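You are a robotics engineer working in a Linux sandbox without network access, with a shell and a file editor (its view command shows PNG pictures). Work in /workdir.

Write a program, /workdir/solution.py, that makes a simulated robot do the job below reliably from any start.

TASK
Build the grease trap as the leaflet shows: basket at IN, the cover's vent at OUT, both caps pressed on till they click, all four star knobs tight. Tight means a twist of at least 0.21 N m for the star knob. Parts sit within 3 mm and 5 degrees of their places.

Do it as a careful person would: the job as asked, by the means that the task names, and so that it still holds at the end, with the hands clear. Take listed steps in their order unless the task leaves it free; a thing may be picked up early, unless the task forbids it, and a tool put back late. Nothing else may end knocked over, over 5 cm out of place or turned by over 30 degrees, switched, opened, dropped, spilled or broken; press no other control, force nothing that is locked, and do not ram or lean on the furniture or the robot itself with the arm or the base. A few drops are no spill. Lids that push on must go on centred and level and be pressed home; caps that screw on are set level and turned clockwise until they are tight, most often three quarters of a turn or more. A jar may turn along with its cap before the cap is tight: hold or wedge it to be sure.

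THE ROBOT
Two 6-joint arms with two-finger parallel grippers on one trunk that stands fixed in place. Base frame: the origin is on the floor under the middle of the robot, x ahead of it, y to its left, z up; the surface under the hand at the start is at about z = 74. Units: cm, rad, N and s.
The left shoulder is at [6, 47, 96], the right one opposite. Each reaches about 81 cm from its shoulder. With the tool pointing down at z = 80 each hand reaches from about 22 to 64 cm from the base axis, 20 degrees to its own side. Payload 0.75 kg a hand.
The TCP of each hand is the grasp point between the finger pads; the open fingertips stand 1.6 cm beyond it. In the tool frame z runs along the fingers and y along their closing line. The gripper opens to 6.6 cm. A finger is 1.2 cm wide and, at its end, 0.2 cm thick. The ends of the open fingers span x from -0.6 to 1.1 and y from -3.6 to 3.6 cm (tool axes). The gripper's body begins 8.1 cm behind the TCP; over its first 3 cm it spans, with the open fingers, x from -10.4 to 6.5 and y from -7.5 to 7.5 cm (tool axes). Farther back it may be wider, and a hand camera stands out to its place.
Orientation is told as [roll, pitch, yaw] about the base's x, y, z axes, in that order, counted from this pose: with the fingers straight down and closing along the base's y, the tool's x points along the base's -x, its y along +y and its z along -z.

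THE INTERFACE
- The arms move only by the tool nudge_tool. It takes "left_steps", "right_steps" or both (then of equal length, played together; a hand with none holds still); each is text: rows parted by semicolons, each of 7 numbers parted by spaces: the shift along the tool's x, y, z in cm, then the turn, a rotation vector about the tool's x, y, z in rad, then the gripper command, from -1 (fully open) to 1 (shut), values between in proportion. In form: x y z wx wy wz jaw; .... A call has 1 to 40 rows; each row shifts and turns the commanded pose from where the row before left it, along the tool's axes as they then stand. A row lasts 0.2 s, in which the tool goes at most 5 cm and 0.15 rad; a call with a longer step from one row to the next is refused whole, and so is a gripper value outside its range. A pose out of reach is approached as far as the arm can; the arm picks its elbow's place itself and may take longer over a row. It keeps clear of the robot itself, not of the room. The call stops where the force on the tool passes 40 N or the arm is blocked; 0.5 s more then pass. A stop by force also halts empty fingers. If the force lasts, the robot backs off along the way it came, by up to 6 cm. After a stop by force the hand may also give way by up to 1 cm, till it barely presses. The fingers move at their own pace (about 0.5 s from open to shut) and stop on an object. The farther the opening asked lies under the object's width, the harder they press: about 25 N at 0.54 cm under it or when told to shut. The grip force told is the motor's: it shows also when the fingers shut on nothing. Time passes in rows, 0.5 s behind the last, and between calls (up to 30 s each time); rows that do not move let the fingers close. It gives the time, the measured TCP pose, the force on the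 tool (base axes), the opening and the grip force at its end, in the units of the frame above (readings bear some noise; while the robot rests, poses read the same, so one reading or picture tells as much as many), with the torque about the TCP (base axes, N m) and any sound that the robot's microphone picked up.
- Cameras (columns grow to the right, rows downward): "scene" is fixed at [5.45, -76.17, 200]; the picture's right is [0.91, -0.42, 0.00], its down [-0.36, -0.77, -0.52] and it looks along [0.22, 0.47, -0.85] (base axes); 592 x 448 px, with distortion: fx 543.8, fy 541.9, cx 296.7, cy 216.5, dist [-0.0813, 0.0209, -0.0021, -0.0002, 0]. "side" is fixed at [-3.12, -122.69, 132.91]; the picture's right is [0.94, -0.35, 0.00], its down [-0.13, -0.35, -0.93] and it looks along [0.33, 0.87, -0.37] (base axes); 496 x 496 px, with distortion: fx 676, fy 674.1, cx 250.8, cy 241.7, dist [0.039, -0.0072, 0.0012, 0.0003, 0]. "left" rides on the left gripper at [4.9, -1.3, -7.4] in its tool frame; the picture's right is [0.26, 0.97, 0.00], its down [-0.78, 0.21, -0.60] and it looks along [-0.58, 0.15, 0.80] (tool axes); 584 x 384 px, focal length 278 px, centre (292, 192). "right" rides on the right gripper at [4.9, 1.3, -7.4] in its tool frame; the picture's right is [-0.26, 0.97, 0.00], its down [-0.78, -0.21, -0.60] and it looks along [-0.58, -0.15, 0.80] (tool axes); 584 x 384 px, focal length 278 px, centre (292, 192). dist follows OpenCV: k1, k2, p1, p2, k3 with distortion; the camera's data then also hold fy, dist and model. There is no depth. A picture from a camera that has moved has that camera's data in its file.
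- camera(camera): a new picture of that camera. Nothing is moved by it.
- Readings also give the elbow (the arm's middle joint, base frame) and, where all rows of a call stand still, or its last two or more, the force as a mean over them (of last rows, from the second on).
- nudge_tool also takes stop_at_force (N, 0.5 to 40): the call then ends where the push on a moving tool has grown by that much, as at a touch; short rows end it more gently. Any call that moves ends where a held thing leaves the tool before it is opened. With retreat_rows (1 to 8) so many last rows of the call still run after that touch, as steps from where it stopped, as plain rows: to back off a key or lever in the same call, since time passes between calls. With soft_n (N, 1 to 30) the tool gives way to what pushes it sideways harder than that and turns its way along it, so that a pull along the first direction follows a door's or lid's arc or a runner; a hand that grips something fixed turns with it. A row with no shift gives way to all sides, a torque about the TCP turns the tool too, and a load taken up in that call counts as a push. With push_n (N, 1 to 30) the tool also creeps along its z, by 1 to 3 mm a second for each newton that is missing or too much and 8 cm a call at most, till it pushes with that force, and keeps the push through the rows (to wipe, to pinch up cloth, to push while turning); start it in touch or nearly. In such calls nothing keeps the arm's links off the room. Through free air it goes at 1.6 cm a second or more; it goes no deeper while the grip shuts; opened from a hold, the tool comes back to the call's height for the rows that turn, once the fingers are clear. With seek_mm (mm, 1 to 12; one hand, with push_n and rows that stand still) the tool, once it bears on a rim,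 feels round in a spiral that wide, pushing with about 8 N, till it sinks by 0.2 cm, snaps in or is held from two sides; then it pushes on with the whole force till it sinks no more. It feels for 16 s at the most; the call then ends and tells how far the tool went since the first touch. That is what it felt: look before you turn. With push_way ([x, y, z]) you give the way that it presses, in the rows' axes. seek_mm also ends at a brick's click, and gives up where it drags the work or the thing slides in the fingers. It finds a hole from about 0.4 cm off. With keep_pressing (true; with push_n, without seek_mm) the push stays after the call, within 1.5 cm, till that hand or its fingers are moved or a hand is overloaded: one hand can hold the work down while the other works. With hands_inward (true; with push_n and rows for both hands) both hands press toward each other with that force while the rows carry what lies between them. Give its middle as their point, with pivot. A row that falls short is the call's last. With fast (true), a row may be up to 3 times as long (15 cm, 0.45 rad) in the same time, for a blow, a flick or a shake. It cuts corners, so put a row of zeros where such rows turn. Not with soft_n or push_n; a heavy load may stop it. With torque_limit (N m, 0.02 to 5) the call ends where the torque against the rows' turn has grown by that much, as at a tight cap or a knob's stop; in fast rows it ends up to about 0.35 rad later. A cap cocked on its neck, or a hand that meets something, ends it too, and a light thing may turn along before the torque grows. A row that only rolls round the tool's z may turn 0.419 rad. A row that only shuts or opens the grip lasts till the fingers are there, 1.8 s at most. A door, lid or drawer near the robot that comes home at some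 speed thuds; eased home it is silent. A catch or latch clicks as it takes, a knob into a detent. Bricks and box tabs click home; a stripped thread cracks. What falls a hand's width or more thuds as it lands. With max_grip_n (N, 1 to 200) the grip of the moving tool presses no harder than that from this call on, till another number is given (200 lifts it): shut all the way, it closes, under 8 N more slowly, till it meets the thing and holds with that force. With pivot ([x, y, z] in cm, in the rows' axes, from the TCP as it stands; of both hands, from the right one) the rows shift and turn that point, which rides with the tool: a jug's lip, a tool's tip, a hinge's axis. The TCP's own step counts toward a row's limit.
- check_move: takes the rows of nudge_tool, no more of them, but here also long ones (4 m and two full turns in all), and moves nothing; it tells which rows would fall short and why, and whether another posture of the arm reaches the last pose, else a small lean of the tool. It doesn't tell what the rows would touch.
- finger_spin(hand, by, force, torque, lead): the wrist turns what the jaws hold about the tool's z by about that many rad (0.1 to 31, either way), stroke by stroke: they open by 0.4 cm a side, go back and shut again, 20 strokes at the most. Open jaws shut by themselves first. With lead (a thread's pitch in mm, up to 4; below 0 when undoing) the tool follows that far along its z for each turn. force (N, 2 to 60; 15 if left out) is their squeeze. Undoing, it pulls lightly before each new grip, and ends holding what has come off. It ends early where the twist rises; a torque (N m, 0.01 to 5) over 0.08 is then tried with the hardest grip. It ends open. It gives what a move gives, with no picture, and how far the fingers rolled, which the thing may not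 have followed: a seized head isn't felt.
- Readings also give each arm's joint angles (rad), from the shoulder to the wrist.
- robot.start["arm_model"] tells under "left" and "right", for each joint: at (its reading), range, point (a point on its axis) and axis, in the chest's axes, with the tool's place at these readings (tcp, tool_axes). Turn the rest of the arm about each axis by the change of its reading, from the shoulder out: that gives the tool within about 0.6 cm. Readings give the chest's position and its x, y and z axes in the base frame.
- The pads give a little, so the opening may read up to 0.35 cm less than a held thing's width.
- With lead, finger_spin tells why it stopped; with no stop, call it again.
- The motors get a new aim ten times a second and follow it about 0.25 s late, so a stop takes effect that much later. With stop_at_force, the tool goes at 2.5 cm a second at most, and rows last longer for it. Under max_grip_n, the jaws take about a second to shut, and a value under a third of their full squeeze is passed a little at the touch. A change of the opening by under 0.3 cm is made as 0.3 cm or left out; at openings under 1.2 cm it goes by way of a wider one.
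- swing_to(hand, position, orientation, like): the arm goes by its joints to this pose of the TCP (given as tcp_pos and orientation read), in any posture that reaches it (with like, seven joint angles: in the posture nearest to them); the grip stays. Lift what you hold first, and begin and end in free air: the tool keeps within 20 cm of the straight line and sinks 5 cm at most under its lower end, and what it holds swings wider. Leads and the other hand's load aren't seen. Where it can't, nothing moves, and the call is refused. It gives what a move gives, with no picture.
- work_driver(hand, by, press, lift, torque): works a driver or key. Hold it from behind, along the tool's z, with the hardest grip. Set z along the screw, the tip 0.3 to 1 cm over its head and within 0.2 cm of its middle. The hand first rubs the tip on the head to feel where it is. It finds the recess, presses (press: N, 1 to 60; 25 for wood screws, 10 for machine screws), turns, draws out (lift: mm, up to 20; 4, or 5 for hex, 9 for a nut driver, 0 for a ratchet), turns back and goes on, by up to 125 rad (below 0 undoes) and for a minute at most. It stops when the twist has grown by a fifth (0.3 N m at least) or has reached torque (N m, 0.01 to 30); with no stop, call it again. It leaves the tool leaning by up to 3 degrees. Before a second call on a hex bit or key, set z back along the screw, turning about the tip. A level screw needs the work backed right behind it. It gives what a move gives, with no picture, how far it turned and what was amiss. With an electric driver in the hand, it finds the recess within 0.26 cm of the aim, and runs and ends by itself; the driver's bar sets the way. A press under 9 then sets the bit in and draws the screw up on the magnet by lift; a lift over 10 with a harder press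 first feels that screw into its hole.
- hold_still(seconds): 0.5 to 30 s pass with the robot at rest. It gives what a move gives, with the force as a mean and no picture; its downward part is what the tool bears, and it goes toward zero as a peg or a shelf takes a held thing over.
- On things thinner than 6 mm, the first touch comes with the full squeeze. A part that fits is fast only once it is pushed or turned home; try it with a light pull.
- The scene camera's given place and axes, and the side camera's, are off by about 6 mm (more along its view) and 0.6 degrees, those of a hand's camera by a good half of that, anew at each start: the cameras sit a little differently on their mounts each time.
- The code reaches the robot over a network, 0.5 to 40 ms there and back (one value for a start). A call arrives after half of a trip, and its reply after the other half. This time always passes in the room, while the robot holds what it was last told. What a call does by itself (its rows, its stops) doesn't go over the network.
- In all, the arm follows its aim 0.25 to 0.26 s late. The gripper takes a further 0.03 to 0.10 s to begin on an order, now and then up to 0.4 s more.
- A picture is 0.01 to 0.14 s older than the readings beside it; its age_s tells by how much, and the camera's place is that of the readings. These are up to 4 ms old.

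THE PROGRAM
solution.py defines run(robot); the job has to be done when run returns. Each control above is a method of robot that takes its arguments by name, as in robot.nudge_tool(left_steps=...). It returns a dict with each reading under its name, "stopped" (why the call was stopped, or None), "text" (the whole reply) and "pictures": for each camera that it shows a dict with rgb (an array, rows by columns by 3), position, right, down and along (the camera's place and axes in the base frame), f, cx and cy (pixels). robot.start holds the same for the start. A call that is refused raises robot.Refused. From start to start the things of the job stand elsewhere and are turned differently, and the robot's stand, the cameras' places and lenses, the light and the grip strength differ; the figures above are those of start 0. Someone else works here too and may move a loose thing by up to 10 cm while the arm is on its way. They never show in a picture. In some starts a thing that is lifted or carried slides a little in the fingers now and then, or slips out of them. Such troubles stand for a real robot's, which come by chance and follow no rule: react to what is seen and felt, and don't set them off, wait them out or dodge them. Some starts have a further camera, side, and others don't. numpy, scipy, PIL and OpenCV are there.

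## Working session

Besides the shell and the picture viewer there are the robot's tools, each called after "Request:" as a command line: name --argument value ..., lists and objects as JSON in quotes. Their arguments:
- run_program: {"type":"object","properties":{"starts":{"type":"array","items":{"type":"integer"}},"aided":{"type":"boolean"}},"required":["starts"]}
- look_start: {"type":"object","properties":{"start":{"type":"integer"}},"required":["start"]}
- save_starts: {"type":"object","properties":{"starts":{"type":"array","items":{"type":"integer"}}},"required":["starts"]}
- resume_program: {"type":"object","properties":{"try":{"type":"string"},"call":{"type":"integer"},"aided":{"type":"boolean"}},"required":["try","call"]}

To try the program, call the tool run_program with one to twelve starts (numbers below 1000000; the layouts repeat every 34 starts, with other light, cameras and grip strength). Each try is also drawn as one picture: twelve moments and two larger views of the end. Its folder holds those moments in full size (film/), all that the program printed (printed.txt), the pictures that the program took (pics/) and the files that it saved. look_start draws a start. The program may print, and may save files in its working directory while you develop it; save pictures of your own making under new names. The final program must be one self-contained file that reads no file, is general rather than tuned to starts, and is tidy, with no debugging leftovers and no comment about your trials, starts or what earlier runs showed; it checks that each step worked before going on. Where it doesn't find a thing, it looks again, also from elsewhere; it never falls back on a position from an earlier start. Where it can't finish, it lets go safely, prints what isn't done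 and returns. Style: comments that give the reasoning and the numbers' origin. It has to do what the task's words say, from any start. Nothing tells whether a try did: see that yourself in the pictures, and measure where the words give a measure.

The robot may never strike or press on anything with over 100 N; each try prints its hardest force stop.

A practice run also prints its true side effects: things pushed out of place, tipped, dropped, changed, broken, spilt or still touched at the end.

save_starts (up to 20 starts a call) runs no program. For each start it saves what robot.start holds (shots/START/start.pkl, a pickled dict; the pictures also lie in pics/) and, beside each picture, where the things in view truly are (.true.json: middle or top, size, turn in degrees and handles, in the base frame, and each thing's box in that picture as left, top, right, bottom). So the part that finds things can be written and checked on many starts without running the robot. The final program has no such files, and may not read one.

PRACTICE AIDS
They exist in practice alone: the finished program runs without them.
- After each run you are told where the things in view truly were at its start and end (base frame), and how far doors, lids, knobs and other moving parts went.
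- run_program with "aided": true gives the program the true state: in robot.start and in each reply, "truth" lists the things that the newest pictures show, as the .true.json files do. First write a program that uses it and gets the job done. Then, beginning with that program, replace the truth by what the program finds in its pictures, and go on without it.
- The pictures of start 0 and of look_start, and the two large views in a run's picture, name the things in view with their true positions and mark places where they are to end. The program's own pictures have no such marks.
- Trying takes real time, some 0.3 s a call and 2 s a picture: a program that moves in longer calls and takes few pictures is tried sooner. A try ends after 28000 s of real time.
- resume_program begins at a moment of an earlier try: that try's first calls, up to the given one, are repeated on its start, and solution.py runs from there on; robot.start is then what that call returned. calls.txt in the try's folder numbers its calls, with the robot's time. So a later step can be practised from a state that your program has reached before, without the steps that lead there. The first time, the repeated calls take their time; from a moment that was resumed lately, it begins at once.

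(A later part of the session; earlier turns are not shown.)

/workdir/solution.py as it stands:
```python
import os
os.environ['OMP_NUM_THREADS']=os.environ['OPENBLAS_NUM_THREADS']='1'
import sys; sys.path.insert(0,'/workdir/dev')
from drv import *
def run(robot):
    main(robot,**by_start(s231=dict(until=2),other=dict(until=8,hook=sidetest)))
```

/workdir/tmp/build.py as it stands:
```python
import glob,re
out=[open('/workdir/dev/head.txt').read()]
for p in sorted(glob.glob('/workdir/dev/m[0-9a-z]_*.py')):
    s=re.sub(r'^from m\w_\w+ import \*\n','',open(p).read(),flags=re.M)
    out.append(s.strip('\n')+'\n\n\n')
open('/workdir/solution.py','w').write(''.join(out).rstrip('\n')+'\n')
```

View /workdir/tmp/a.png

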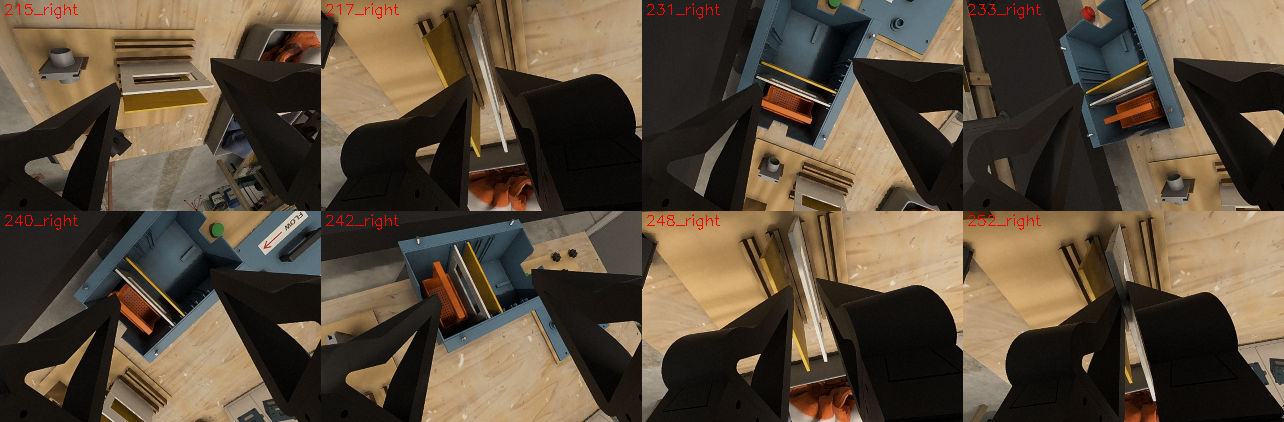

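```bash
cd /workdir; for r in 039_start125 039_start127 041_start167 046_start180; do echo "## $r"; grep -B7 -A12 "STOP.*left the tool" runs/$r/out.txt | grep -vE "CK|WORK|the commanded pose is now t.*[a-z]:" | cut -c1-125 | head -17; done
```

```text
## 039_start125
295  rec outlet tee True (51.06 -61.76 76.91 y-146.6 t89.3) E[0.49 0.16 0.27] Y-147 T90
295  station (45.1,-6.3,-40) -> None
295  take right outlet tee 382
301   took 1.01 lean 18 E[0.43 0.1  0.31] Y-147 T90
302  set_down (52.45 -43.74 77.44 y139.1 t90.0)
303    STOP nudge_tool stopped in row 6 (right hand): the held thing left the tool; the commanded pose is now the measured on
outlet tee: the right arm was stopped: stopped in row 6 (right hand): the held thing left the tool; the commanded pose is now
303  RECOVER False
303   release (35.21 -30.49 6.77 y-139.3 t89.6) [ 5.  -0.5 -0.2] 0.0
303   ease [ 5.  -0.5 -0.2] (53.18 -57.81 83.14 y90.9 t166.4)
311  rec tank True (45.01 -6.42 74.36 y-39.8 t0.3) E[0.4  0.21 0.26] Y-40 T0
315  rec outlet tee True (51.08 -57.56 76.97 y-165.6 t89.2) E[0.52 0.13 0.33] Y-166 T90
315  station (45.0,-6.4,-40) -> None
315  take right outlet tee 383
322   took 1.01 lean 18 E[0.51 0.1  0.3 ] Y-166 T90
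323  set_down (52.45 -43.74 77.44 y139.1 t90.0)
## 039_start127
412  rec cover True (51.03 39.90 74.62 y-90.7 t0.3) E[ 0.54 -0.1  -0.15] Y-90 T0
412  station (34.3,4.1,-91) -> None
412  take left cover 13
417   took 1.56 lean 0 E[ 0.54 -0.05 -0.17] Y-90 T0
418  insert left lean 1
419   held 0.50 n211 hold [0.21 0.01 3.41] 0 1.56
422    STOP nudge_tool stopped in row 5 (left hand): the held thing left the tool; the commanded pose is now the measured one
cover: the left arm was stopped: stopped in row 5 (left hand): the held thing left the tool; the commanded pose is now the me
422  RECOVER False
422   release (-35.93 17.20 12.66 y0.4 t0.3) [ 0.2 -0.3  0.9] 0.0
422   ease [ 0.2 -0.3  0.9] (51.77 39.73 90.12 y89.4 t179.6)
430  rec tank True (34.27 4.11 74.18 y-90.6 t0.1) E[0.28 0.01 0.08] Y-90 T0
434  rec cover True (51.66 39.83 74.59 y-90.7 t0.4) E[ 0.58 -0.07 -0.18] Y-90 T0
434  station (34.3,4.1,-91) -> None
434  take left cover 13
439   took 1.56 lean 1 E[ 0.52 -0.05 -0.17] Y-90 T0
440  insert left lean 0
## 041_start167
316  rec outlet tee True (45.35 -55.69 76.53 y-42.5 t89.4) E[-1.08 -0.56 -0.11] Y-42 T90
316  station (42.1,-6.9,90) -> None
316  take right outlet tee 397
324   took 1.01 lean 48 E[-0.91 -0.55 -0.06] Y-42 T90
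325  set_down (43.14 -36.23 76.38 y-132.3 t58.0)
326    STOP nudge_tool stopped in row 4 (right hand): the held thing left the tool; the commanded pose is now the measured on
outlet tee: the right arm was stopped: stopped in row 4 (right hand): the held thing left the tool; the commanded pose is now
326  RECOVER False
326   release (-48.73 -4.97 12.50 y-131.8 t92.2) [ 0.  -1.3  0.4] 0.0
326   ease [ 0.  -1.3  0.4] (42.44 -59.68 88.50 y67.5 t129.7)
335  rec tank True (42.01 -6.77 74.17 y89.4 t0.1) E[-0.59 -0.26  0.07] Y90 T0
339  rec outlet tee True (45.19 -57.18 76.61 y-41.3 t89.7) E[-1.04 -0.58 -0.03] Y-40 T90
339  station (42.0,-6.8,89) -> None
339  take right outlet tee 397
348   took 1.01 lean 47 E[-0.91 -0.59 -0.06] Y-40 T90
349  set_down (43.14 -36.23 76.38 y-132.3 t58.0)
## 046_start180
394  rec cover True (50.41 40.22 74.93 y-89.7 t0.2) E[-0.08  0.21  0.15] Y-90 T0
394  station (34.4,16.0,-1) -> None
394  take left cover 13
400   took 1.55 lean 0 E[-0.04  0.28  0.19] Y-90 T0
401  insert left lean 0
402   held 0.51 n217 hold [ 0.08 -0.03  3.54] -0 1.55
405    STOP nudge_tool stopped in row 6 (left hand): the held thing left the tool; the commanded pose is now the measured one
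405   GOFAIL the left arm was stopped: stopped in row 6 (left hand): the held thing left the tool; the commanded pose is now 
cover: the left arm was stopped: stopped in row 6 (left hand): the held thing left the tool; the commanded pose is now the me
405  RECOVER False
405   release (17.19 26.62 15.56 y-88.3 t0.2) [2.1 0.3 0.2] 0.0
405   ease [2.1 0.3 0.2] (52.05 42.28 93.47 y90.3 t179.6)
413  rec tank True (34.37 15.95 74.22 y-1.0 t0.0) E[0.07 0.14 0.12] Y-1 T0
417  rec cover True (52.40 42.36 74.93 y-90.0 t0.3) E[-0.1   0.25  0.16] Y-90 T0
417  station (34.4,15.9,-1) -> None
417  take left cover 13
422   took 1.55 lean 1 E[-0.04  0.3   0.21] Y-90 T0
```

```bash
cd /workdir; python tmp/build.py; awk 'length>120' solution.py; export OMP_NUM_THREADS=1; python -c "import solution"; cp solution.py tmp/sol_v3.py
```

```text
(no output)
```

Request:
run_program --starts '[234,235,236,237,238,239,240,241,242,243,244,245]'

```text
start 234: the program ran to its end; ended at 2228 s after 1004 calls; force stops 0; side effects: none; picture: runs/050_start234/film.png
truly, at the start (base frame, cm): grease trap tank middle [53.0, -2.3, 81.2], turned -27.0 degrees; strainer basket middle [60.2, -42.4, 80.7], turned 114.0 degrees; weir plate middle [62.5, -23.4, 80.9], turned -90.0 degrees; scum plate middle [62.5, -30.6, 80.9], turned -90.0 degrees; weir plate middle [62.5, -27.0, 80.9], turned -90.0 degrees; scum plate middle [62.5, -34.2, 80.9], turned -90.0 degrees; inlet pipe middle [46.0, -25.9, 79.2], turned -90.0 degrees; outlet tee middle [41.0, -32.9, 77.7], turned 90.0 degrees; grease trap cover middle [59.7, 29.4, 76.8], turned -90.0 degrees; rodding cap middle [41.7, 24.9, 75.9], turned -180.0 degrees; star knob middle [48.9, 49.9, 74.8], turned 101.0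 degrees; star knob middle [41.4, 49.5, 74.8], turned 162.0 degrees; star knob middle [46.7, 33.8, 75.6], turned -180.0 degrees; star knob middle [41.8, 37.2, 75.6], turned -25.0 degrees; vent cap middle [39.0, 15.3, 75.4], turned 12.0 degrees; lid board middle [54.2, 29.4, 74.4], turned -90.0 degrees
truly, at the end (base frame, cm): grease trap tank middle [49.4, -2.9, 81.2], turned 126.0 degrees; strainer basket middle [54.2, -9.9, 80.3], turned 125.0 degrees; weir plate middle [48.3, -1.4, 80.5], turned -54.0 degrees; scum plate middle [46.7, 0.9, 80.5], turned -55.0 degrees; weir plate middle [51.7, -6.2, 80.5], turned -55.0 degrees; scum plate middle [50.0, -3.8, 80.5], turned -55.0 degrees; inlet pipe middle [56.8, -13.4, 83.6], turned -54.0 degrees; outlet tee middle [42.6, 6.6, 81.2], turned 126.0 degrees; grease trap cover middle [49.4, -2.9, 89.0], turned 125.0 degrees; rodding cap middle [43.8, 4.9, 85.4], turned -53.0 degrees; star knob middle [50.8, 10.4, 88.3], turned 63.0 degrees; star knob middle [48.0, -16.3, 88.3], turned -55.0 degrees; star knob middle [36.3, 0.0, 88.3], turned -33.0 degrees; star knob middle [62.4, -5.9, 88.3], turned -36.0 degrees; vent cap middle [43.8, 5.0, 88.7], turned 8.0 degrees
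star knob: the star knob is no longer where it was
The grease trap is built.

start 235: the program ran to its end; ended at 2407 s after 1073 calls; force stops 0; side effects: gt knob3 on the floor; picture: runs/050_start235/film.png
truly, at the start (base frame, cm): grease trap tank middle [54.2, -5.2, 81.2], turned -86.0 degrees; strainer basket middle [72.5, -42.8, 80.5], turned 149.0 degrees; weir plate middle [61.3, -23.1, 80.9], turned -89.0 degrees; scum plate middle [61.4, -30.3, 80.9], turned -89.0 degrees; weir plate middle [61.3, -26.7, 80.9], turned -89.0 degrees; scum plate middle [61.4, -33.9, 80.9], turned -89.0 degrees; inlet pipe middle [44.8, -25.8, 79.2], turned -89.0 degrees; outlet tee middle [45.1, -55.0, 76.3], turned -42.0 degrees; grease trap cover middle [69.0, 27.9, 76.8], turned 107.0 degrees; rodding cap middle [40.5, 25.3, 75.9], turned 76.0 degrees; star knob middle [48.3, 47.0, 74.8], turned 42.0 degrees; star knob middle [38.3, 42.0, 75.2], turned -96.0 degrees; star knob middle [46.9, 37.7, 75.6], turned 106.0 degrees; star knob middle [40.1, 36.4, 75.6], turned 50.0 degrees; vent cap middle [44.5, 19.0, 75.6], turned 180.0 degrees; trap parts board middle [53.9, -33.7, 79.1], turned -89.0 degrees
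truly, at the end (base frame, cm): grease trap tank middle [48.0, -1.2, 81.2], turned -48.0 degrees; strainer basket middle [42.3, 5.0, 80.3], turned -48.0 degrees; weir plate middle [45.2, 1.7, 80.5], turned 132.0 degrees; scum plate middle [51.0, -4.9, 80.5], turned 132.0 degrees; weir plate middle [49.2, -2.7, 80.5], turned 132.0 degrees; scum plate middle [47.2, -0.4, 80.5], turned 132.0 degrees; inlet pipe middle [39.4, 8.4, 83.6], turned 132.0 degrees; outlet tee middle [55.8, -10.0, 81.2], turned -49.0 degrees; grease trap cover middle [47.7, -1.2, 89.8], turned -49.0 degrees; rodding cap middle [54.4, -8.4, 85.4], turned 98.0 degrees; star knob middle [48.3, 47.0, 74.8], turned 42.0 degrees; star knob middle [38.3, 42.0, 75.2], turned -96.0 degrees; star knob middle [46.9, 37.7, 75.6], turned 106.0 degrees; star knob middle [41.0, 6.0, 1.4], turned 98.0 degrees; vent cap middle [44.5, 19.0, 75.6], turned 180.0 degrees
star knob: the star knob is nowhere to be seen
star knob: the star knob is nowhere to be seen
star knob: the star knob is nowhere to be seen
star knob: the star knob is nowhere to be seen
star knob: the star knob is nowhere to be seen
star knob: the star knob is nowhere to be seen
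star knob: the star knob is nowhere to be seen
star knob: the star knob is nowhere to be seen
star knob: the star knob is nowhere to be seen
Given up: 9 tries were in vain. Not done: star knob, star knob, star knob, star knob, vent cap.

start 236: the program ran to its end; ended at 2366 s after 1073 calls; force stops 0; side effects: none; picture: runs/050_start236/film.png
truly, at the start (base frame, cm): grease trap tank middle [42.0, -7.7, 81.2], turned -27.0 degrees; strainer basket middle [49.0, -47.7, 80.7], turned -98.0 degrees; weir plate middle [52.5, -28.4, 80.9], turned -90.0 degrees; scum plate middle [52.5, -35.6, 80.9], turned -90.0 degrees; weir plate middle [52.5, -32.0, 80.9], turned -90.0 degrees; scum plate middle [52.5, -39.2, 80.9], turned -90.0 degrees; inlet pipe middle [36.0, -30.9, 79.2], turned -90.0 degrees; outlet tee middle [36.1, -50.7, 77.7], turned -25.0 degrees; grease trap cover middle [50.5, 25.0, 76.8], turned -90.0 degrees; rodding cap middle [33.7, 17.2, 75.9], turned -56.0 degrees; star knob middle [40.6, 44.2, 74.8], turned 167.0 degrees; star knob middle [30.0, 40.0, 75.1], turned -56.0 degrees; star knob middle [36.4, 27.0, 75.6], turned 40.0 degrees; star knob middle [31.3, 29.4, 75.6], turned 180.0 degrees; vent cap middle [35.1, 11.4, 75.6], turned 89.0 degrees; lid board middle [45.0, 25.0, 74.4], turned -90.0 degrees
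truly, at the end (base frame, cm): grease trap tank middle [40.5, -9.3, 81.2], turned 107.0 degrees; strainer basket middle [43.2, -17.5, 80.3], turned 107.0 degrees; weir plate middle [41.7, -13.2, 80.5], turned 107.0 degrees; scum plate middle [39.2, -4.7, 80.5], turned 107.0 degrees; weir plate middle [40.0, -7.5, 80.5], turned 107.0 degrees; scum plate middle [40.9, -10.3, 80.5], turned 107.0 degrees; inlet pipe middle [44.4, -21.6, 83.6], turned 107.0 degrees; outlet tee middle [37.0, 1.9, 81.2], turned 108.0 degrees; grease trap cover middle [40.4, -9.2, 89.0], turned 107.0 degrees; rodding cap middle [37.6, -0.1, 85.4], turned -86.0 degrees; star knob middle [51.9, -16.2, 88.3], turned -86.0 degrees; star knob middle [29.0, -2.4, 88.3], turned 100.0 degrees; star knob middle [46.0, 2.9, 88.3], turned 19.0 degrees; star knob middle [34.9, -21.5, 88.3], turned -46.0 degrees; vent cap middle [37.5, -0.1, 88.7], turned 179.0 degrees
The grease trap is built.

start 237: the program ran to its end; ended at 2171 s after 955 calls; force stops 0; side effects: none; picture: runs/050_start237/film.png
truly, at the start (base frame, cm): grease trap tank middle [43.0, 1.2, 81.2], turned 32.0 degrees; strainer basket middle [49.7, -41.7, 80.7], turned 127.0 degrees; weir plate middle [52.5, -18.4, 80.9], turned -90.0 degrees; scum plate middle [52.5, -25.6, 80.9], turned -90.0 degrees; weir plate middle [52.5, -22.0, 80.9], turned -90.0 degrees; scum plate middle [52.5, -29.2, 80.9], turned -90.0 degrees; inlet pipe middle [36.0, -20.9, 79.2], turned -90.0 degrees; outlet tee middle [33.7, -44.0, 77.1], turned -113.0 degrees; grease trap cover middle [50.5, 35.0, 76.8], turned -90.0 degrees; rodding cap middle [28.1, 29.9, 75.6], turned -168.0 degrees; star knob middle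 [36.4, 48.3, 75.6], turned -37.0 degrees; star knob middle [31.3, 46.0, 75.6], turned 180.0 degrees; star knob middle [36.9, 37.6, 75.6], turned -123.0 degrees; star knob middle [31.3, 39.4, 75.6], turned 180.0 degrees; vent cap middle [30.3, 22.2, 75.6], turned 3.0 degrees; trap parts board middle [45.0, -28.9, 79.1], turned -90.0 degrees
truly, at the end (base frame, cm): grease trap tank middle [38.1, 3.9, 81.2], turned -4.0 degrees; strainer basket middle [29.5, 4.6, 80.3], turned 176.0 degrees; weir plate middle [34.0, 4.3, 80.5], turned -4.0 degrees; scum plate middle [42.8, 3.6, 80.5], turned -4.0 degrees; weir plate middle [39.9, 3.8, 80.5], turned -4.0 degrees; scum plate middle [37.0, 4.1, 80.5], turned -4.0 degrees; inlet pipe middle [25.2, 4.8, 83.6], turned -4.0 degrees; outlet tee middle [49.7, 3.0, 81.2], turned -4.0 degrees; grease trap cover middle [38.1, 4.0, 89.0], turned -4.0 degrees; rodding cap middle [47.6, 3.2, 85.4], turned 51.0 degrees; star knob middle [48.7, 12.1, 88.3], turned 110.0 degrees; star knob middle [47.4, -5.7, 88.3], turned 52.0 degrees; star knob middle [27.4, -4.2, 88.3], turned -128.0 degrees; star knob middle [28.7, 13.5, 88.3], turned -154.0 degrees; vent cap middle [47.6, 3.3, 88.7], turned 163.0 degrees
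The grease trap is built.

start 238: the program ran to its end; ended at 2273 s after 1037 calls; force stops 0; side effects: none; picture: runs/050_start238/film.png
truly, at the start (base frame, cm): grease trap tank middle [42.5, -2.2, 81.2], turned -126.0 degrees; strainer basket middle [53.1, -48.1, 80.6], turned -124.0 degrees; weir plate middle [52.5, -23.4, 80.9], turned -90.0 degrees; scum plate middle [52.5, -30.6, 80.9], turned -90.0 degrees; weir plate middle [52.5, -27.0, 80.9], turned -90.0 degrees; scum plate middle [52.5, -34.2, 80.9], turned -90.0 degrees; inlet pipe middle [36.0, -25.9, 79.2], turned -90.0 degrees; outlet tee middle [33.2, -47.0, 77.1], turned -124.0 degrees; grease trap cover middle [50.5, 30.0, 76.8], turned -90.0 degrees; rodding cap middle [32.8, 23.4, 75.9], turned -33.0 degrees; star knob middle [36.5, 44.9, 74.9], turned 75.0 degrees; star knob middle [28.2, 43.0, 75.1], turned 156.0 degrees; star knob middle [37.5, 34.4, 75.6], turned 180.0 degrees; star knob middle [31.3, 34.4, 75.6], turned 180.0 degrees; vent cap middle [32.1, 17.9, 75.6], turned 170.0 degrees; lid board middle [45.0, 30.0, 74.4], turned -90.0 degrees
truly, at the end (base frame, cm): grease trap tank middle [42.3, -3.2, 81.2], turned 134.0 degrees; weir plate middle [45.1, -6.2, 80.5], turned 134.0 degrees; scum plate middle [39.0, 0.1, 80.5], turned 134.0 degrees; weir plate middle [41.0, -2.0, 80.5], turned 134.0 degrees; scum plate middle [43.1, -4.0, 80.5], turned 134.0 degrees; inlet pipe middle [51.3, -12.5, 83.6], turned 134.0 degrees; outlet tee middle [34.2, 5.2, 81.2], turned 134.0 degrees; grease trap cover middle [42.2, -3.2, 89.0], turned 134.0 degrees; rodding cap middle [35.7, 3.7, 85.4], turned -95.0 degrees; star knob middle [41.8,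 10.1, 88.3], turned -19.0 degrees; star knob middle [29.0, -2.2, 88.3], turned -20.0 degrees; star knob middle [55.7, -4.2, 88.3], turned -49.0 degrees; star knob middle [42.9, -16.6, 88.3], turned -18.0 degrees; vent cap middle [35.5, 3.7, 88.7], turned 65.0 degrees
weir plate: the weir plate did not come up
The grease trap is built.

start 239: the program ran to its end; ended at 2316 s after 1055 calls; force stops 0; side effects: none; picture: runs/050_start239/film.png
truly, at the start (base frame, cm): grease trap tank middle [49.9, -3.5, 81.2], turned -1.0 degrees; strainer basket middle [70.7, -50.3, 79.9], turned -91.0 degrees; weir plate middle [62.5, -23.4, 80.9], turned -90.0 degrees; scum plate middle [62.5, -30.6, 80.9], turned -90.0 degrees; weir plate middle [62.5, -27.0, 80.9], turned -90.0 degrees; scum plate middle [62.5, -34.2, 80.9], turned -90.0 degrees; inlet pipe middle [46.0, -25.9, 79.2], turned -90.0 degrees; outlet tee middle [58.5, -50.6, 76.8], turned 45.0 degrees; grease trap cover middle [67.8, 32.8, 76.8], turned -19.0 degrees; rodding cap middle [41.6, 26.3, 75.9], turned 179.0 degrees; star knob middle [47.0, 41.7, 75.6], turned 179.0 degrees; star knob middle [41.0, 50.0, 74.8], turned -42.0 degrees; star knob middle [46.8, 35.1, 75.6], turned 179.0 degrees; star knob middle [40.6, 35.2, 75.6], turned 179.0 degrees; vent cap middle [43.9, 17.1, 75.6], turned -127.0 degrees; lid board middle [54.2, 30.5, 74.4], turned -91.0 degrees
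truly, at the end (base frame, cm): grease trap tank middle [45.9, -5.0, 81.2], turned 110.0 degrees; strainer basket middle [48.8, -13.1, 80.3], turned 110.0 degrees; weir plate middle [45.2, -3.3, 80.5], turned 110.0 degrees; scum plate middle [44.2, -0.5, 80.5], turned 110.0 degrees; weir plate middle [47.3, -8.8, 80.5], turned 110.0 degrees; scum plate middle [46.2, -6.0, 80.5], turned 110.0 degrees; inlet pipe middle [50.4, -17.1, 83.6], turned 110.0 degrees; outlet tee middle [41.9, 6.0, 81.2], turned 110.0 degrees; grease trap cover middle [45.9, -5.1, 89.0], turned 110.0 degrees; rodding cap middle [42.6, 4.1, 85.4], turned -12.0 degrees; star knob middle [57.7, -11.3, 88.3], turned -74.0 degrees; star knob middle [41.0, -17.4, 88.3], turned 20.0 degrees; star knob middle [34.1, 1.4, 88.3], turned 108.0 degrees; star knob middle [50.8, 7.5, 88.3], turned 76.0 degrees; vent cap middle [42.6, 3.9, 88.7], turned 169.0 degrees
star knob: the left arm has not got where it was sent
The grease trap is built.

start 240: the program ran to its end; ended at 2329 s after 1058 calls; force stops 0; side effects: none; picture: runs/050_start240/film.png
truly, at the start (base frame, cm): grease trap tank middle [51.0, -6.9, 81.2], turned -140.0 degrees; strainer basket middle [61.3, -56.2, 79.9], turned 88.0 degrees; weir plate middle [58.0, -28.0, 80.9], turned -92.0 degrees; scum plate middle [57.8, -35.2, 80.9], turned -92.0 degrees; weir plate middle [57.9, -31.6, 80.9], turned -92.0 degrees; scum plate middle [57.7, -38.8, 80.9], turned -92.0 degrees; inlet pipe middle [41.5, -30.0, 79.2], turned -92.0 degrees; outlet tee middle [35.3, -41.5, 77.1], turned 168.0 degrees; grease trap cover middle [59.1, 25.2, 76.8], turned -176.0 degrees; rodding cap middle [37.4, 20.5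, 75.9], turned -179.0 degrees; star knob middle [38.3, 44.0, 74.8], turned 15.0 degrees; star knob middle [36.0, 36.0, 75.6], turned -179.0 degrees; star knob middle [41.8, 26.8, 75.6], turned 91.0 degrees; star knob middle [34.3, 30.4, 75.6], turned -53.0 degrees; vent cap middle [34.6, 14.0, 75.6], turned 160.0 degrees; lid board middle [49.9, 25.1, 74.4], turned -89.0 degrees
truly, at the end (base frame, cm): grease trap tank middle [43.9, -5.5, 81.2], turned 117.0 degrees; strainer basket middle [47.7, -13.2, 80.3], turned 117.0 degrees; weir plate middle [43.0, -3.9, 80.5], turned -63.0 degrees; scum plate middle [41.8, -1.3, 80.5], turned -63.0 degrees; weir plate middle [45.7, -9.1, 80.5], turned -63.0 degrees; scum plate middle [44.2, -6.5, 80.5], turned -63.0 degrees; inlet pipe middle [49.8, -17.0, 83.6], turned -63.0 degrees; outlet tee middle [38.5, 4.8, 81.2], turned 117.0 degrees; grease trap cover middle [43.9, -5.6, 89.0], turned 117.0 degrees; rodding cap middle [39.5, 3.0, 85.4], turned 161.0 degrees; star knob middle [40.5, -18.5, 88.3], turned -128.0 degrees; star knob middle [47.2, 7.4, 88.3], turned -68.0 degrees; star knob middle [56.4, -10.3, 88.3], turned -126.0 degrees; star knob middle [31.4, -0.7, 88.3], turned -67.0 degrees; vent cap middle [39.5, 3.0, 88.7], turned 159.0 degrees
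star knob: the tank is no longer where it was
The grease trap is built.

start 241: the program ran to its end; ended at 2269 s after 989 calls; force stops 0; side effects: none; picture: runs/050_start241/film.png
truly, at the start (base frame, cm): grease trap tank middle [46.6, 5.6, 81.2], turned -2.0 degrees; strainer basket middle [54.1, -41.0, 80.7], turned 166.0 degrees; weir plate middle [51.0, -18.2, 80.9], turned -91.0 degrees; scum plate middle [50.9, -25.4, 80.9], turned -91.0 degrees; weir plate middle [50.9, -21.8, 80.9], turned -91.0 degrees; scum plate middle [50.8, -29.0, 80.9], turned -91.0 degrees; inlet pipe middle [34.5, -20.4, 79.2], turned -91.0 degrees; outlet tee middle [31.1, -46.7, 76.8], turned 169.0 degrees; grease trap cover middle [50.5, 35.0, 76.8], turned -90.0 degrees; rodding cap middle [32.5, 30.5, 75.9], turned 180.0 degrees; star knob middle [40.9, 54.9, 74.8], turned -102.0 degrees; star knob middle [29.7, 54.2, 74.8], turned 144.0 degrees; star knob middle [37.3, 44.2, 75.6], turned -73.0 degrees; star knob middle [33.8, 38.1, 75.6], turned 24.0 degrees; vent cap middle [28.1, 24.9, 75.3], turned -137.0 degrees; lid board middle [45.0, 35.0, 74.4], turned -90.0 degrees
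truly, at the end (base frame, cm): grease trap tank middle [37.6, 4.3, 81.2], turned 101.0 degrees; strainer basket middle [39.2, -4.1, 80.3], turned -80.0 degrees; weir plate middle [38.2, 0.3, 80.5], turned 101.0 degrees; scum plate middle [36.7, 9.0, 80.5], turned 101.0 degrees; weir plate middle [37.3, 6.1, 80.5], turned 101.0 degrees; scum plate middle [37.8, 3.3, 80.5], turned 101.0 degrees; inlet pipe middle [40.0, -8.3, 83.6], turned 101.0 degrees; outlet tee middle [35.5, 15.8, 81.2], turned 101.0 degrees; grease trap cover middle [37.5, 4.2, 89.0], turned 101.0 degrees; rodding cap middle [35.9, 13.7, 85.4], turned 129.0 degrees; star knob middle [44.5, 15.8, 88.3], turned -53.0 degrees; star knob middle [48.2, -3.8, 88.3], turned 38.0 degrees; star knob middle [27.0, 12.5, 88.3], turned -147.0 degrees; star knob middle [30.7, -7.1, 88.3], turned 99.0 degrees; vent cap middle [35.8, 13.7, 88.7], turned -127.0 degrees
star knob: the star knob is no longer where it was
The grease trap is built.

start 242: the program ran to its end; ended at 2313 s after 1050 calls; force stops 0; side effects: none; picture: runs/050_start242/film.png
truly, at the start (base frame, cm): grease trap tank middle [53.2, -2.8, 81.2], turned -105.0 degrees; strainer basket middle [64.2, -44.1, 80.7], turned 93.0 degrees; weir plate middle [58.7, -23.9, 80.9], turned -90.0 degrees; scum plate middle [58.7, -31.1, 80.9], turned -90.0 degrees; weir plate middle [58.7, -27.5, 80.9], turned -90.0 degrees; scum plate middle [58.7, -34.7, 80.9], turned -90.0 degrees; inlet pipe middle [42.2, -26.5, 79.2], turned -90.0 degrees; outlet tee middle [33.4, -55.2, 76.8], turned -114.0 degrees; grease trap cover middle [66.4, 28.2, 76.8], turned 92.0 degrees; rodding cap middle [42.2, 24.9, 75.9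], turned 2.0 degrees; star knob middle [46.3, 40.9, 75.6], turned -14.0 degrees; star knob middle [35.9, 40.6, 75.6], turned -27.0 degrees; star knob middle [49.9, 31.5, 75.6], turned 159.0 degrees; star knob middle [35.8, 31.3, 75.6], turned -172.0 degrees; vent cap middle [48.9, 15.9, 75.3], turned -91.0 degrees; lid board middle [51.0, 30.6, 74.4], turned -92.0 degrees
truly, at the end (base frame, cm): grease trap tank middle [45.2, -6.9, 81.2], turned 90.0 degrees; strainer basket middle [45.2, -15.6, 80.3], turned -90.0 degrees; weir plate middle [45.0, -5.1, 80.5], turned 90.0 degrees; scum plate middle [45.2, -2.2, 80.5], turned 90.0 degrees; weir plate middle [45.2, -11.0, 80.5], turned 90.0 degrees; scum plate middle [45.1, -8.1, 80.5], turned 90.0 degrees; inlet pipe middle [45.2, -19.8, 83.6], turned 90.0 degrees; outlet tee middle [45.3, 4.8, 81.2], turned 89.0 degrees; grease trap cover middle [45.2, -7.0, 89.0], turned 90.0 degrees; rodding cap middle [45.2, 2.7, 85.4], turned -178.0 degrees; star knob middle [54.0, -17.0, 88.3], turned 85.0 degrees; star knob middle [54.1, 3.0, 88.3], turned -117.0 degrees; star knob middle [36.3, 3.1, 88.3], turned 84.0 degrees; star knob middle [36.2, -16.9, 88.3], turned -42.0 degrees; vent cap middle [45.3, 2.6, 88.7], turned -2.0 degrees
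The grease trap is built.

start 243: the program ran to its end; ended at 2347 s after 1038 calls; force stops 0; side effects: none; picture: runs/050_start243/film.png
truly, at the start (base frame, cm): grease trap tank middle [43.5, -3.8, 81.2], turned -95.0 degrees; strainer basket middle [56.3, -49.6, 80.4], turned -69.0 degrees; weir plate middle [53.5, -23.3, 80.9], turned -90.0 degrees; scum plate middle [53.6, -30.5, 80.9], turned -90.0 degrees; weir plate middle [53.6, -26.9, 80.9], turned -90.0 degrees; scum plate middle [53.6, -34.1, 80.9], turned -90.0 degrees; inlet pipe middle [37.1, -25.9, 79.2], turned -90.0 degrees; outlet tee middle [32.7, -57.1, 76.3], turned -2.0 degrees; grease trap cover middle [57.2, 30.6, 76.8], turned 44.0 degrees; rodding cap middle [34.9, 21.9, 75.9], turned 143.0 degrees; star knob middle [37.5, 40.5, 75.6], turned 179.0 degrees; star knob middle [30.1, 44.6, 74.9], turned -119.0 degrees; star knob middle [37.4, 33.9, 75.6], turned 179.0 degrees; star knob middle [32.0, 36.1, 75.6], turned 93.0 degrees; vent cap middle [36.5, 14.7, 75.3], turned -121.0 degrees; lid board middle [44.9, 29.5, 74.4], turned -91.0 degrees
truly, at the end (base frame, cm): grease trap tank middle [48.2, -2.1, 81.2], turned 129.0 degrees; strainer basket middle [53.7, -8.7, 80.3], turned 129.0 degrees; weir plate middle [50.8, -5.2, 80.5], turned 129.0 degrees; scum plate middle [45.2, 1.6, 80.5], turned 129.0 degrees; weir plate middle [47.0, -0.6, 80.5], turned 129.0 degrees; scum plate middle [48.9, -2.9, 80.5], turned 129.0 degrees; inlet pipe middle [56.3, -12.1, 83.6], turned 129.0 degrees; outlet tee middle [40.8, 7.0, 81.2], turned 129.0 degrees; grease trap cover middle [48.2, -2.2, 89.0], turned 129.0 degrees; rodding cap middle [42.1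, 5.4, 85.4], turned 106.0 degrees; star knob middle [47.6, -15.5, 88.3], turned -94.0 degrees; star knob middle [35.0, 0.1, 88.3], turned 94.0 degrees; star knob middle [48.8, 11.3, 88.3], turned 98.0 degrees; star knob middle [61.4, -4.3, 88.3], turned -116.0 degrees; vent cap middle [42.2, 5.3, 88.7], turned -143.0 degrees
star knob: the left arm has not got where it was sent
The grease trap is built.

start 244: the program ran to its end; ended at 2174 s after 976 calls; force stops 0; side effects: none; picture: runs/050_start244/film.png
truly, at the start (base frame, cm): grease trap tank middle [54.8, -6.7, 81.2], turned 106.0 degrees; strainer basket middle [59.7, -59.2, 79.9], turned 108.0 degrees; weir plate middle [62.5, -28.4, 80.9], turned -90.0 degrees; scum plate middle [62.5, -35.6, 80.9], turned -90.0 degrees; weir plate middle [62.5, -32.0, 80.9], turned -90.0 degrees; scum plate middle [62.5, -39.2, 80.9], turned -90.0 degrees; inlet pipe middle [46.0, -30.9, 79.2], turned -90.0 degrees; outlet tee middle [45.4, -42.2, 77.6], turned -122.0 degrees; grease trap cover middle [62.9, 28.8, 76.8], turned 89.0 degrees; rodding cap middle [39.7, 20.4, 75.9], turned -137.0 degrees; star knob middle [46.9, 35.5, 75.6], turned -178.0 degrees; star knob middle [46.0, 44.8, 74.8], turned 134.0 degrees; star knob middle [46.1, 30.4, 75.6], turned -84.0 degrees; star knob middle [41.7, 30.2, 75.6], turned -80.0 degrees; vent cap middle [41.1, 13.3, 75.6], turned 19.0 degrees; lid board middle [54.7, 24.7, 74.4], turned -88.0 degrees
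truly, at the end (base frame, cm): grease trap tank middle [45.9, -6.8, 81.2], turned 100.0 degrees; strainer basket middle [47.6, -15.2, 80.3], turned 100.0 degrees; weir plate middle [45.6, -4.9, 80.5], turned -80.0 degrees; scum plate middle [45.2, -2.1, 80.5], turned -80.0 degrees; weir plate middle [46.7, -10.8, 80.5], turned -80.0 degrees; scum plate middle [46.1, -7.9, 80.5], turned -80.0 degrees; inlet pipe middle [48.3, -19.5, 83.6], turned -80.0 degrees; outlet tee middle [43.9, 4.8, 81.2], turned 100.0 degrees; grease trap cover middle [46.0, -6.8, 89.0], turned 100.0 degrees; rodding cap middle [44.2, 2.7, 85.4], turned -143.0 degrees; star knob middle [52.9, 4.6, 88.3], turned 130.0 degrees; star knob middle [56.5, -15.1, 88.3], turned 65.0 degrees; star knob middle [35.4, 1.5, 88.3], turned -144.0 degrees; star knob middle [38.9, -18.2, 88.3], turned 11.0 degrees; vent cap middle [44.3, 2.6, 88.7], turned -18.0 degrees
The grease trap is built.

start 245: the program ran to its end; ended at 2401 s after 1092 calls; force stops 0; side effects: none; picture: runs/050_start245/film.png
truly, at the start (base frame, cm): grease trap tank middle [52.9, -7.0, 81.2], turned 119.0 degrees; strainer basket middle [58.1, -49.9, 80.7], turned -154.0 degrees; weir plate middle [62.5, -28.4, 80.9], turned -90.0 degrees; scum plate middle [62.5, -35.6, 80.9], turned -90.0 degrees; weir plate middle [62.5, -32.0, 80.9], turned -90.0 degrees; scum plate middle [62.5, -39.2, 80.9], turned -90.0 degrees; inlet pipe middle [46.0, -30.9, 79.2], turned -90.0 degrees; outlet tee middle [47.5, -51.3, 77.1], turned -51.0 degrees; grease trap cover middle [60.5, 25.0, 76.8], turned -90.0 degrees; rodding cap middle [42.5, 20.5, 75.9], turned 180.0 degrees; star knob middle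 [55.8, 43.4, 74.8], turned -128.0 degrees; star knob middle [38.9, 42.4, 74.8], turned 14.0 degrees; star knob middle [46.2, 29.6, 75.6], turned -13.0 degrees; star knob middle [38.1, 30.9, 74.9], turned 126.0 degrees; vent cap middle [43.0, 14.1, 75.6], turned 77.0 degrees; lid board middle [55.0, 25.0, 74.4], turned -90.0 degrees
truly, at the end (base frame, cm): grease trap tank middle [46.6, -5.5, 81.2], turned 114.0 degrees; strainer basket middle [50.2, -13.3, 80.3], turned 114.0 degrees; weir plate middle [48.3, -9.2, 80.5], turned 114.0 degrees; scum plate middle [44.6, -1.2, 80.5], turned 114.0 degrees; weir plate middle [45.8, -3.9, 80.5], turned 114.0 degrees; scum plate middle [47.1, -6.6, 80.5], turned 114.0 degrees; inlet pipe middle [51.9, -17.3, 83.6], turned 114.0 degrees; outlet tee middle [41.8, 5.1, 81.2], turned 114.0 degrees; grease trap cover middle [46.6, -5.5, 89.0], turned 114.0 degrees; rodding cap middle [42.6, 3.2, 85.4], turned -169.0 degrees; star knob middle [42.6, -18.3, 88.3], turned -40.0 degrees; star knob middle [58.8, -11.0, 88.3], turned 21.0 degrees; star knob middle [50.6, 7.2, 88.3], turned -97.0 degrees; star knob middle [34.4, -0.1, 88.3], turned -129.0 degrees; vent cap middle [42.6, 3.3, 88.7], turned 177.0 degrees
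outlet tee: the outlet tee sticks 0.5 cm over its seat
The grease trap is built.
```

```bash
cd /workdir; ls; cmp solution.py tmp/sol_v3.py && echo same; ls runs | tail -15; ls runs/050_start235; cat runs/050_start235/printed.txt | head -50; wc -l dev/*.py
```

```text
dev
pics
runs
shots
solution.py
start0
tmp
same
049_start177
049_start178
049_start231
050_start234
050_start235
050_start236
050_start237
050_start238
050_start239
050_start240
050_start241
050_start242
050_start243
050_start244
050_start245
calls.txt
film
film.png
pics
printed.txt
solution.py
star knob: the star knob is nowhere to be seen
star knob: the star knob is nowhere to be seen
star knob: the star knob is nowhere to be seen
star knob: the star knob is nowhere to be seen
star knob: the star knob is nowhere to be seen
star knob: the star knob is nowhere to be seen
star knob: the star knob is nowhere to be seen
star knob: the star knob is nowhere to be seen
star knob: the star knob is nowhere to be seen
Given up: 9 tries were in vain. Not done: star knob, star knob, star knob, star knob, vent cap.
    96 dev/base.py
    90 dev/dbg.py
   114 dev/drv.py
    20 dev/lab.py
   103 dev/m1_geom.py
   123 dev/m2_shape.py
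   118 dev/m3_parts.py
   210 dev/m4_vision.py
   301 dev/m5_arm.py
   101 dev/m6_calib.py
   194 dev/m7_find.py
   349 dev/m8_world.py
   243 dev/m9_plan.py
   155 dev/ma_station.py
   122 dev/mb_handle.py
   348 dev/mc_insert.py
   138 dev/md_knob.py
   133 dev/me_main.py
    26 dev/offline.py
    42 dev/parfit.py
   159 dev/parts0.py
    16 dev/replay.py
    43 dev/rp.py
    24 dev/show.py
  3268 total
```

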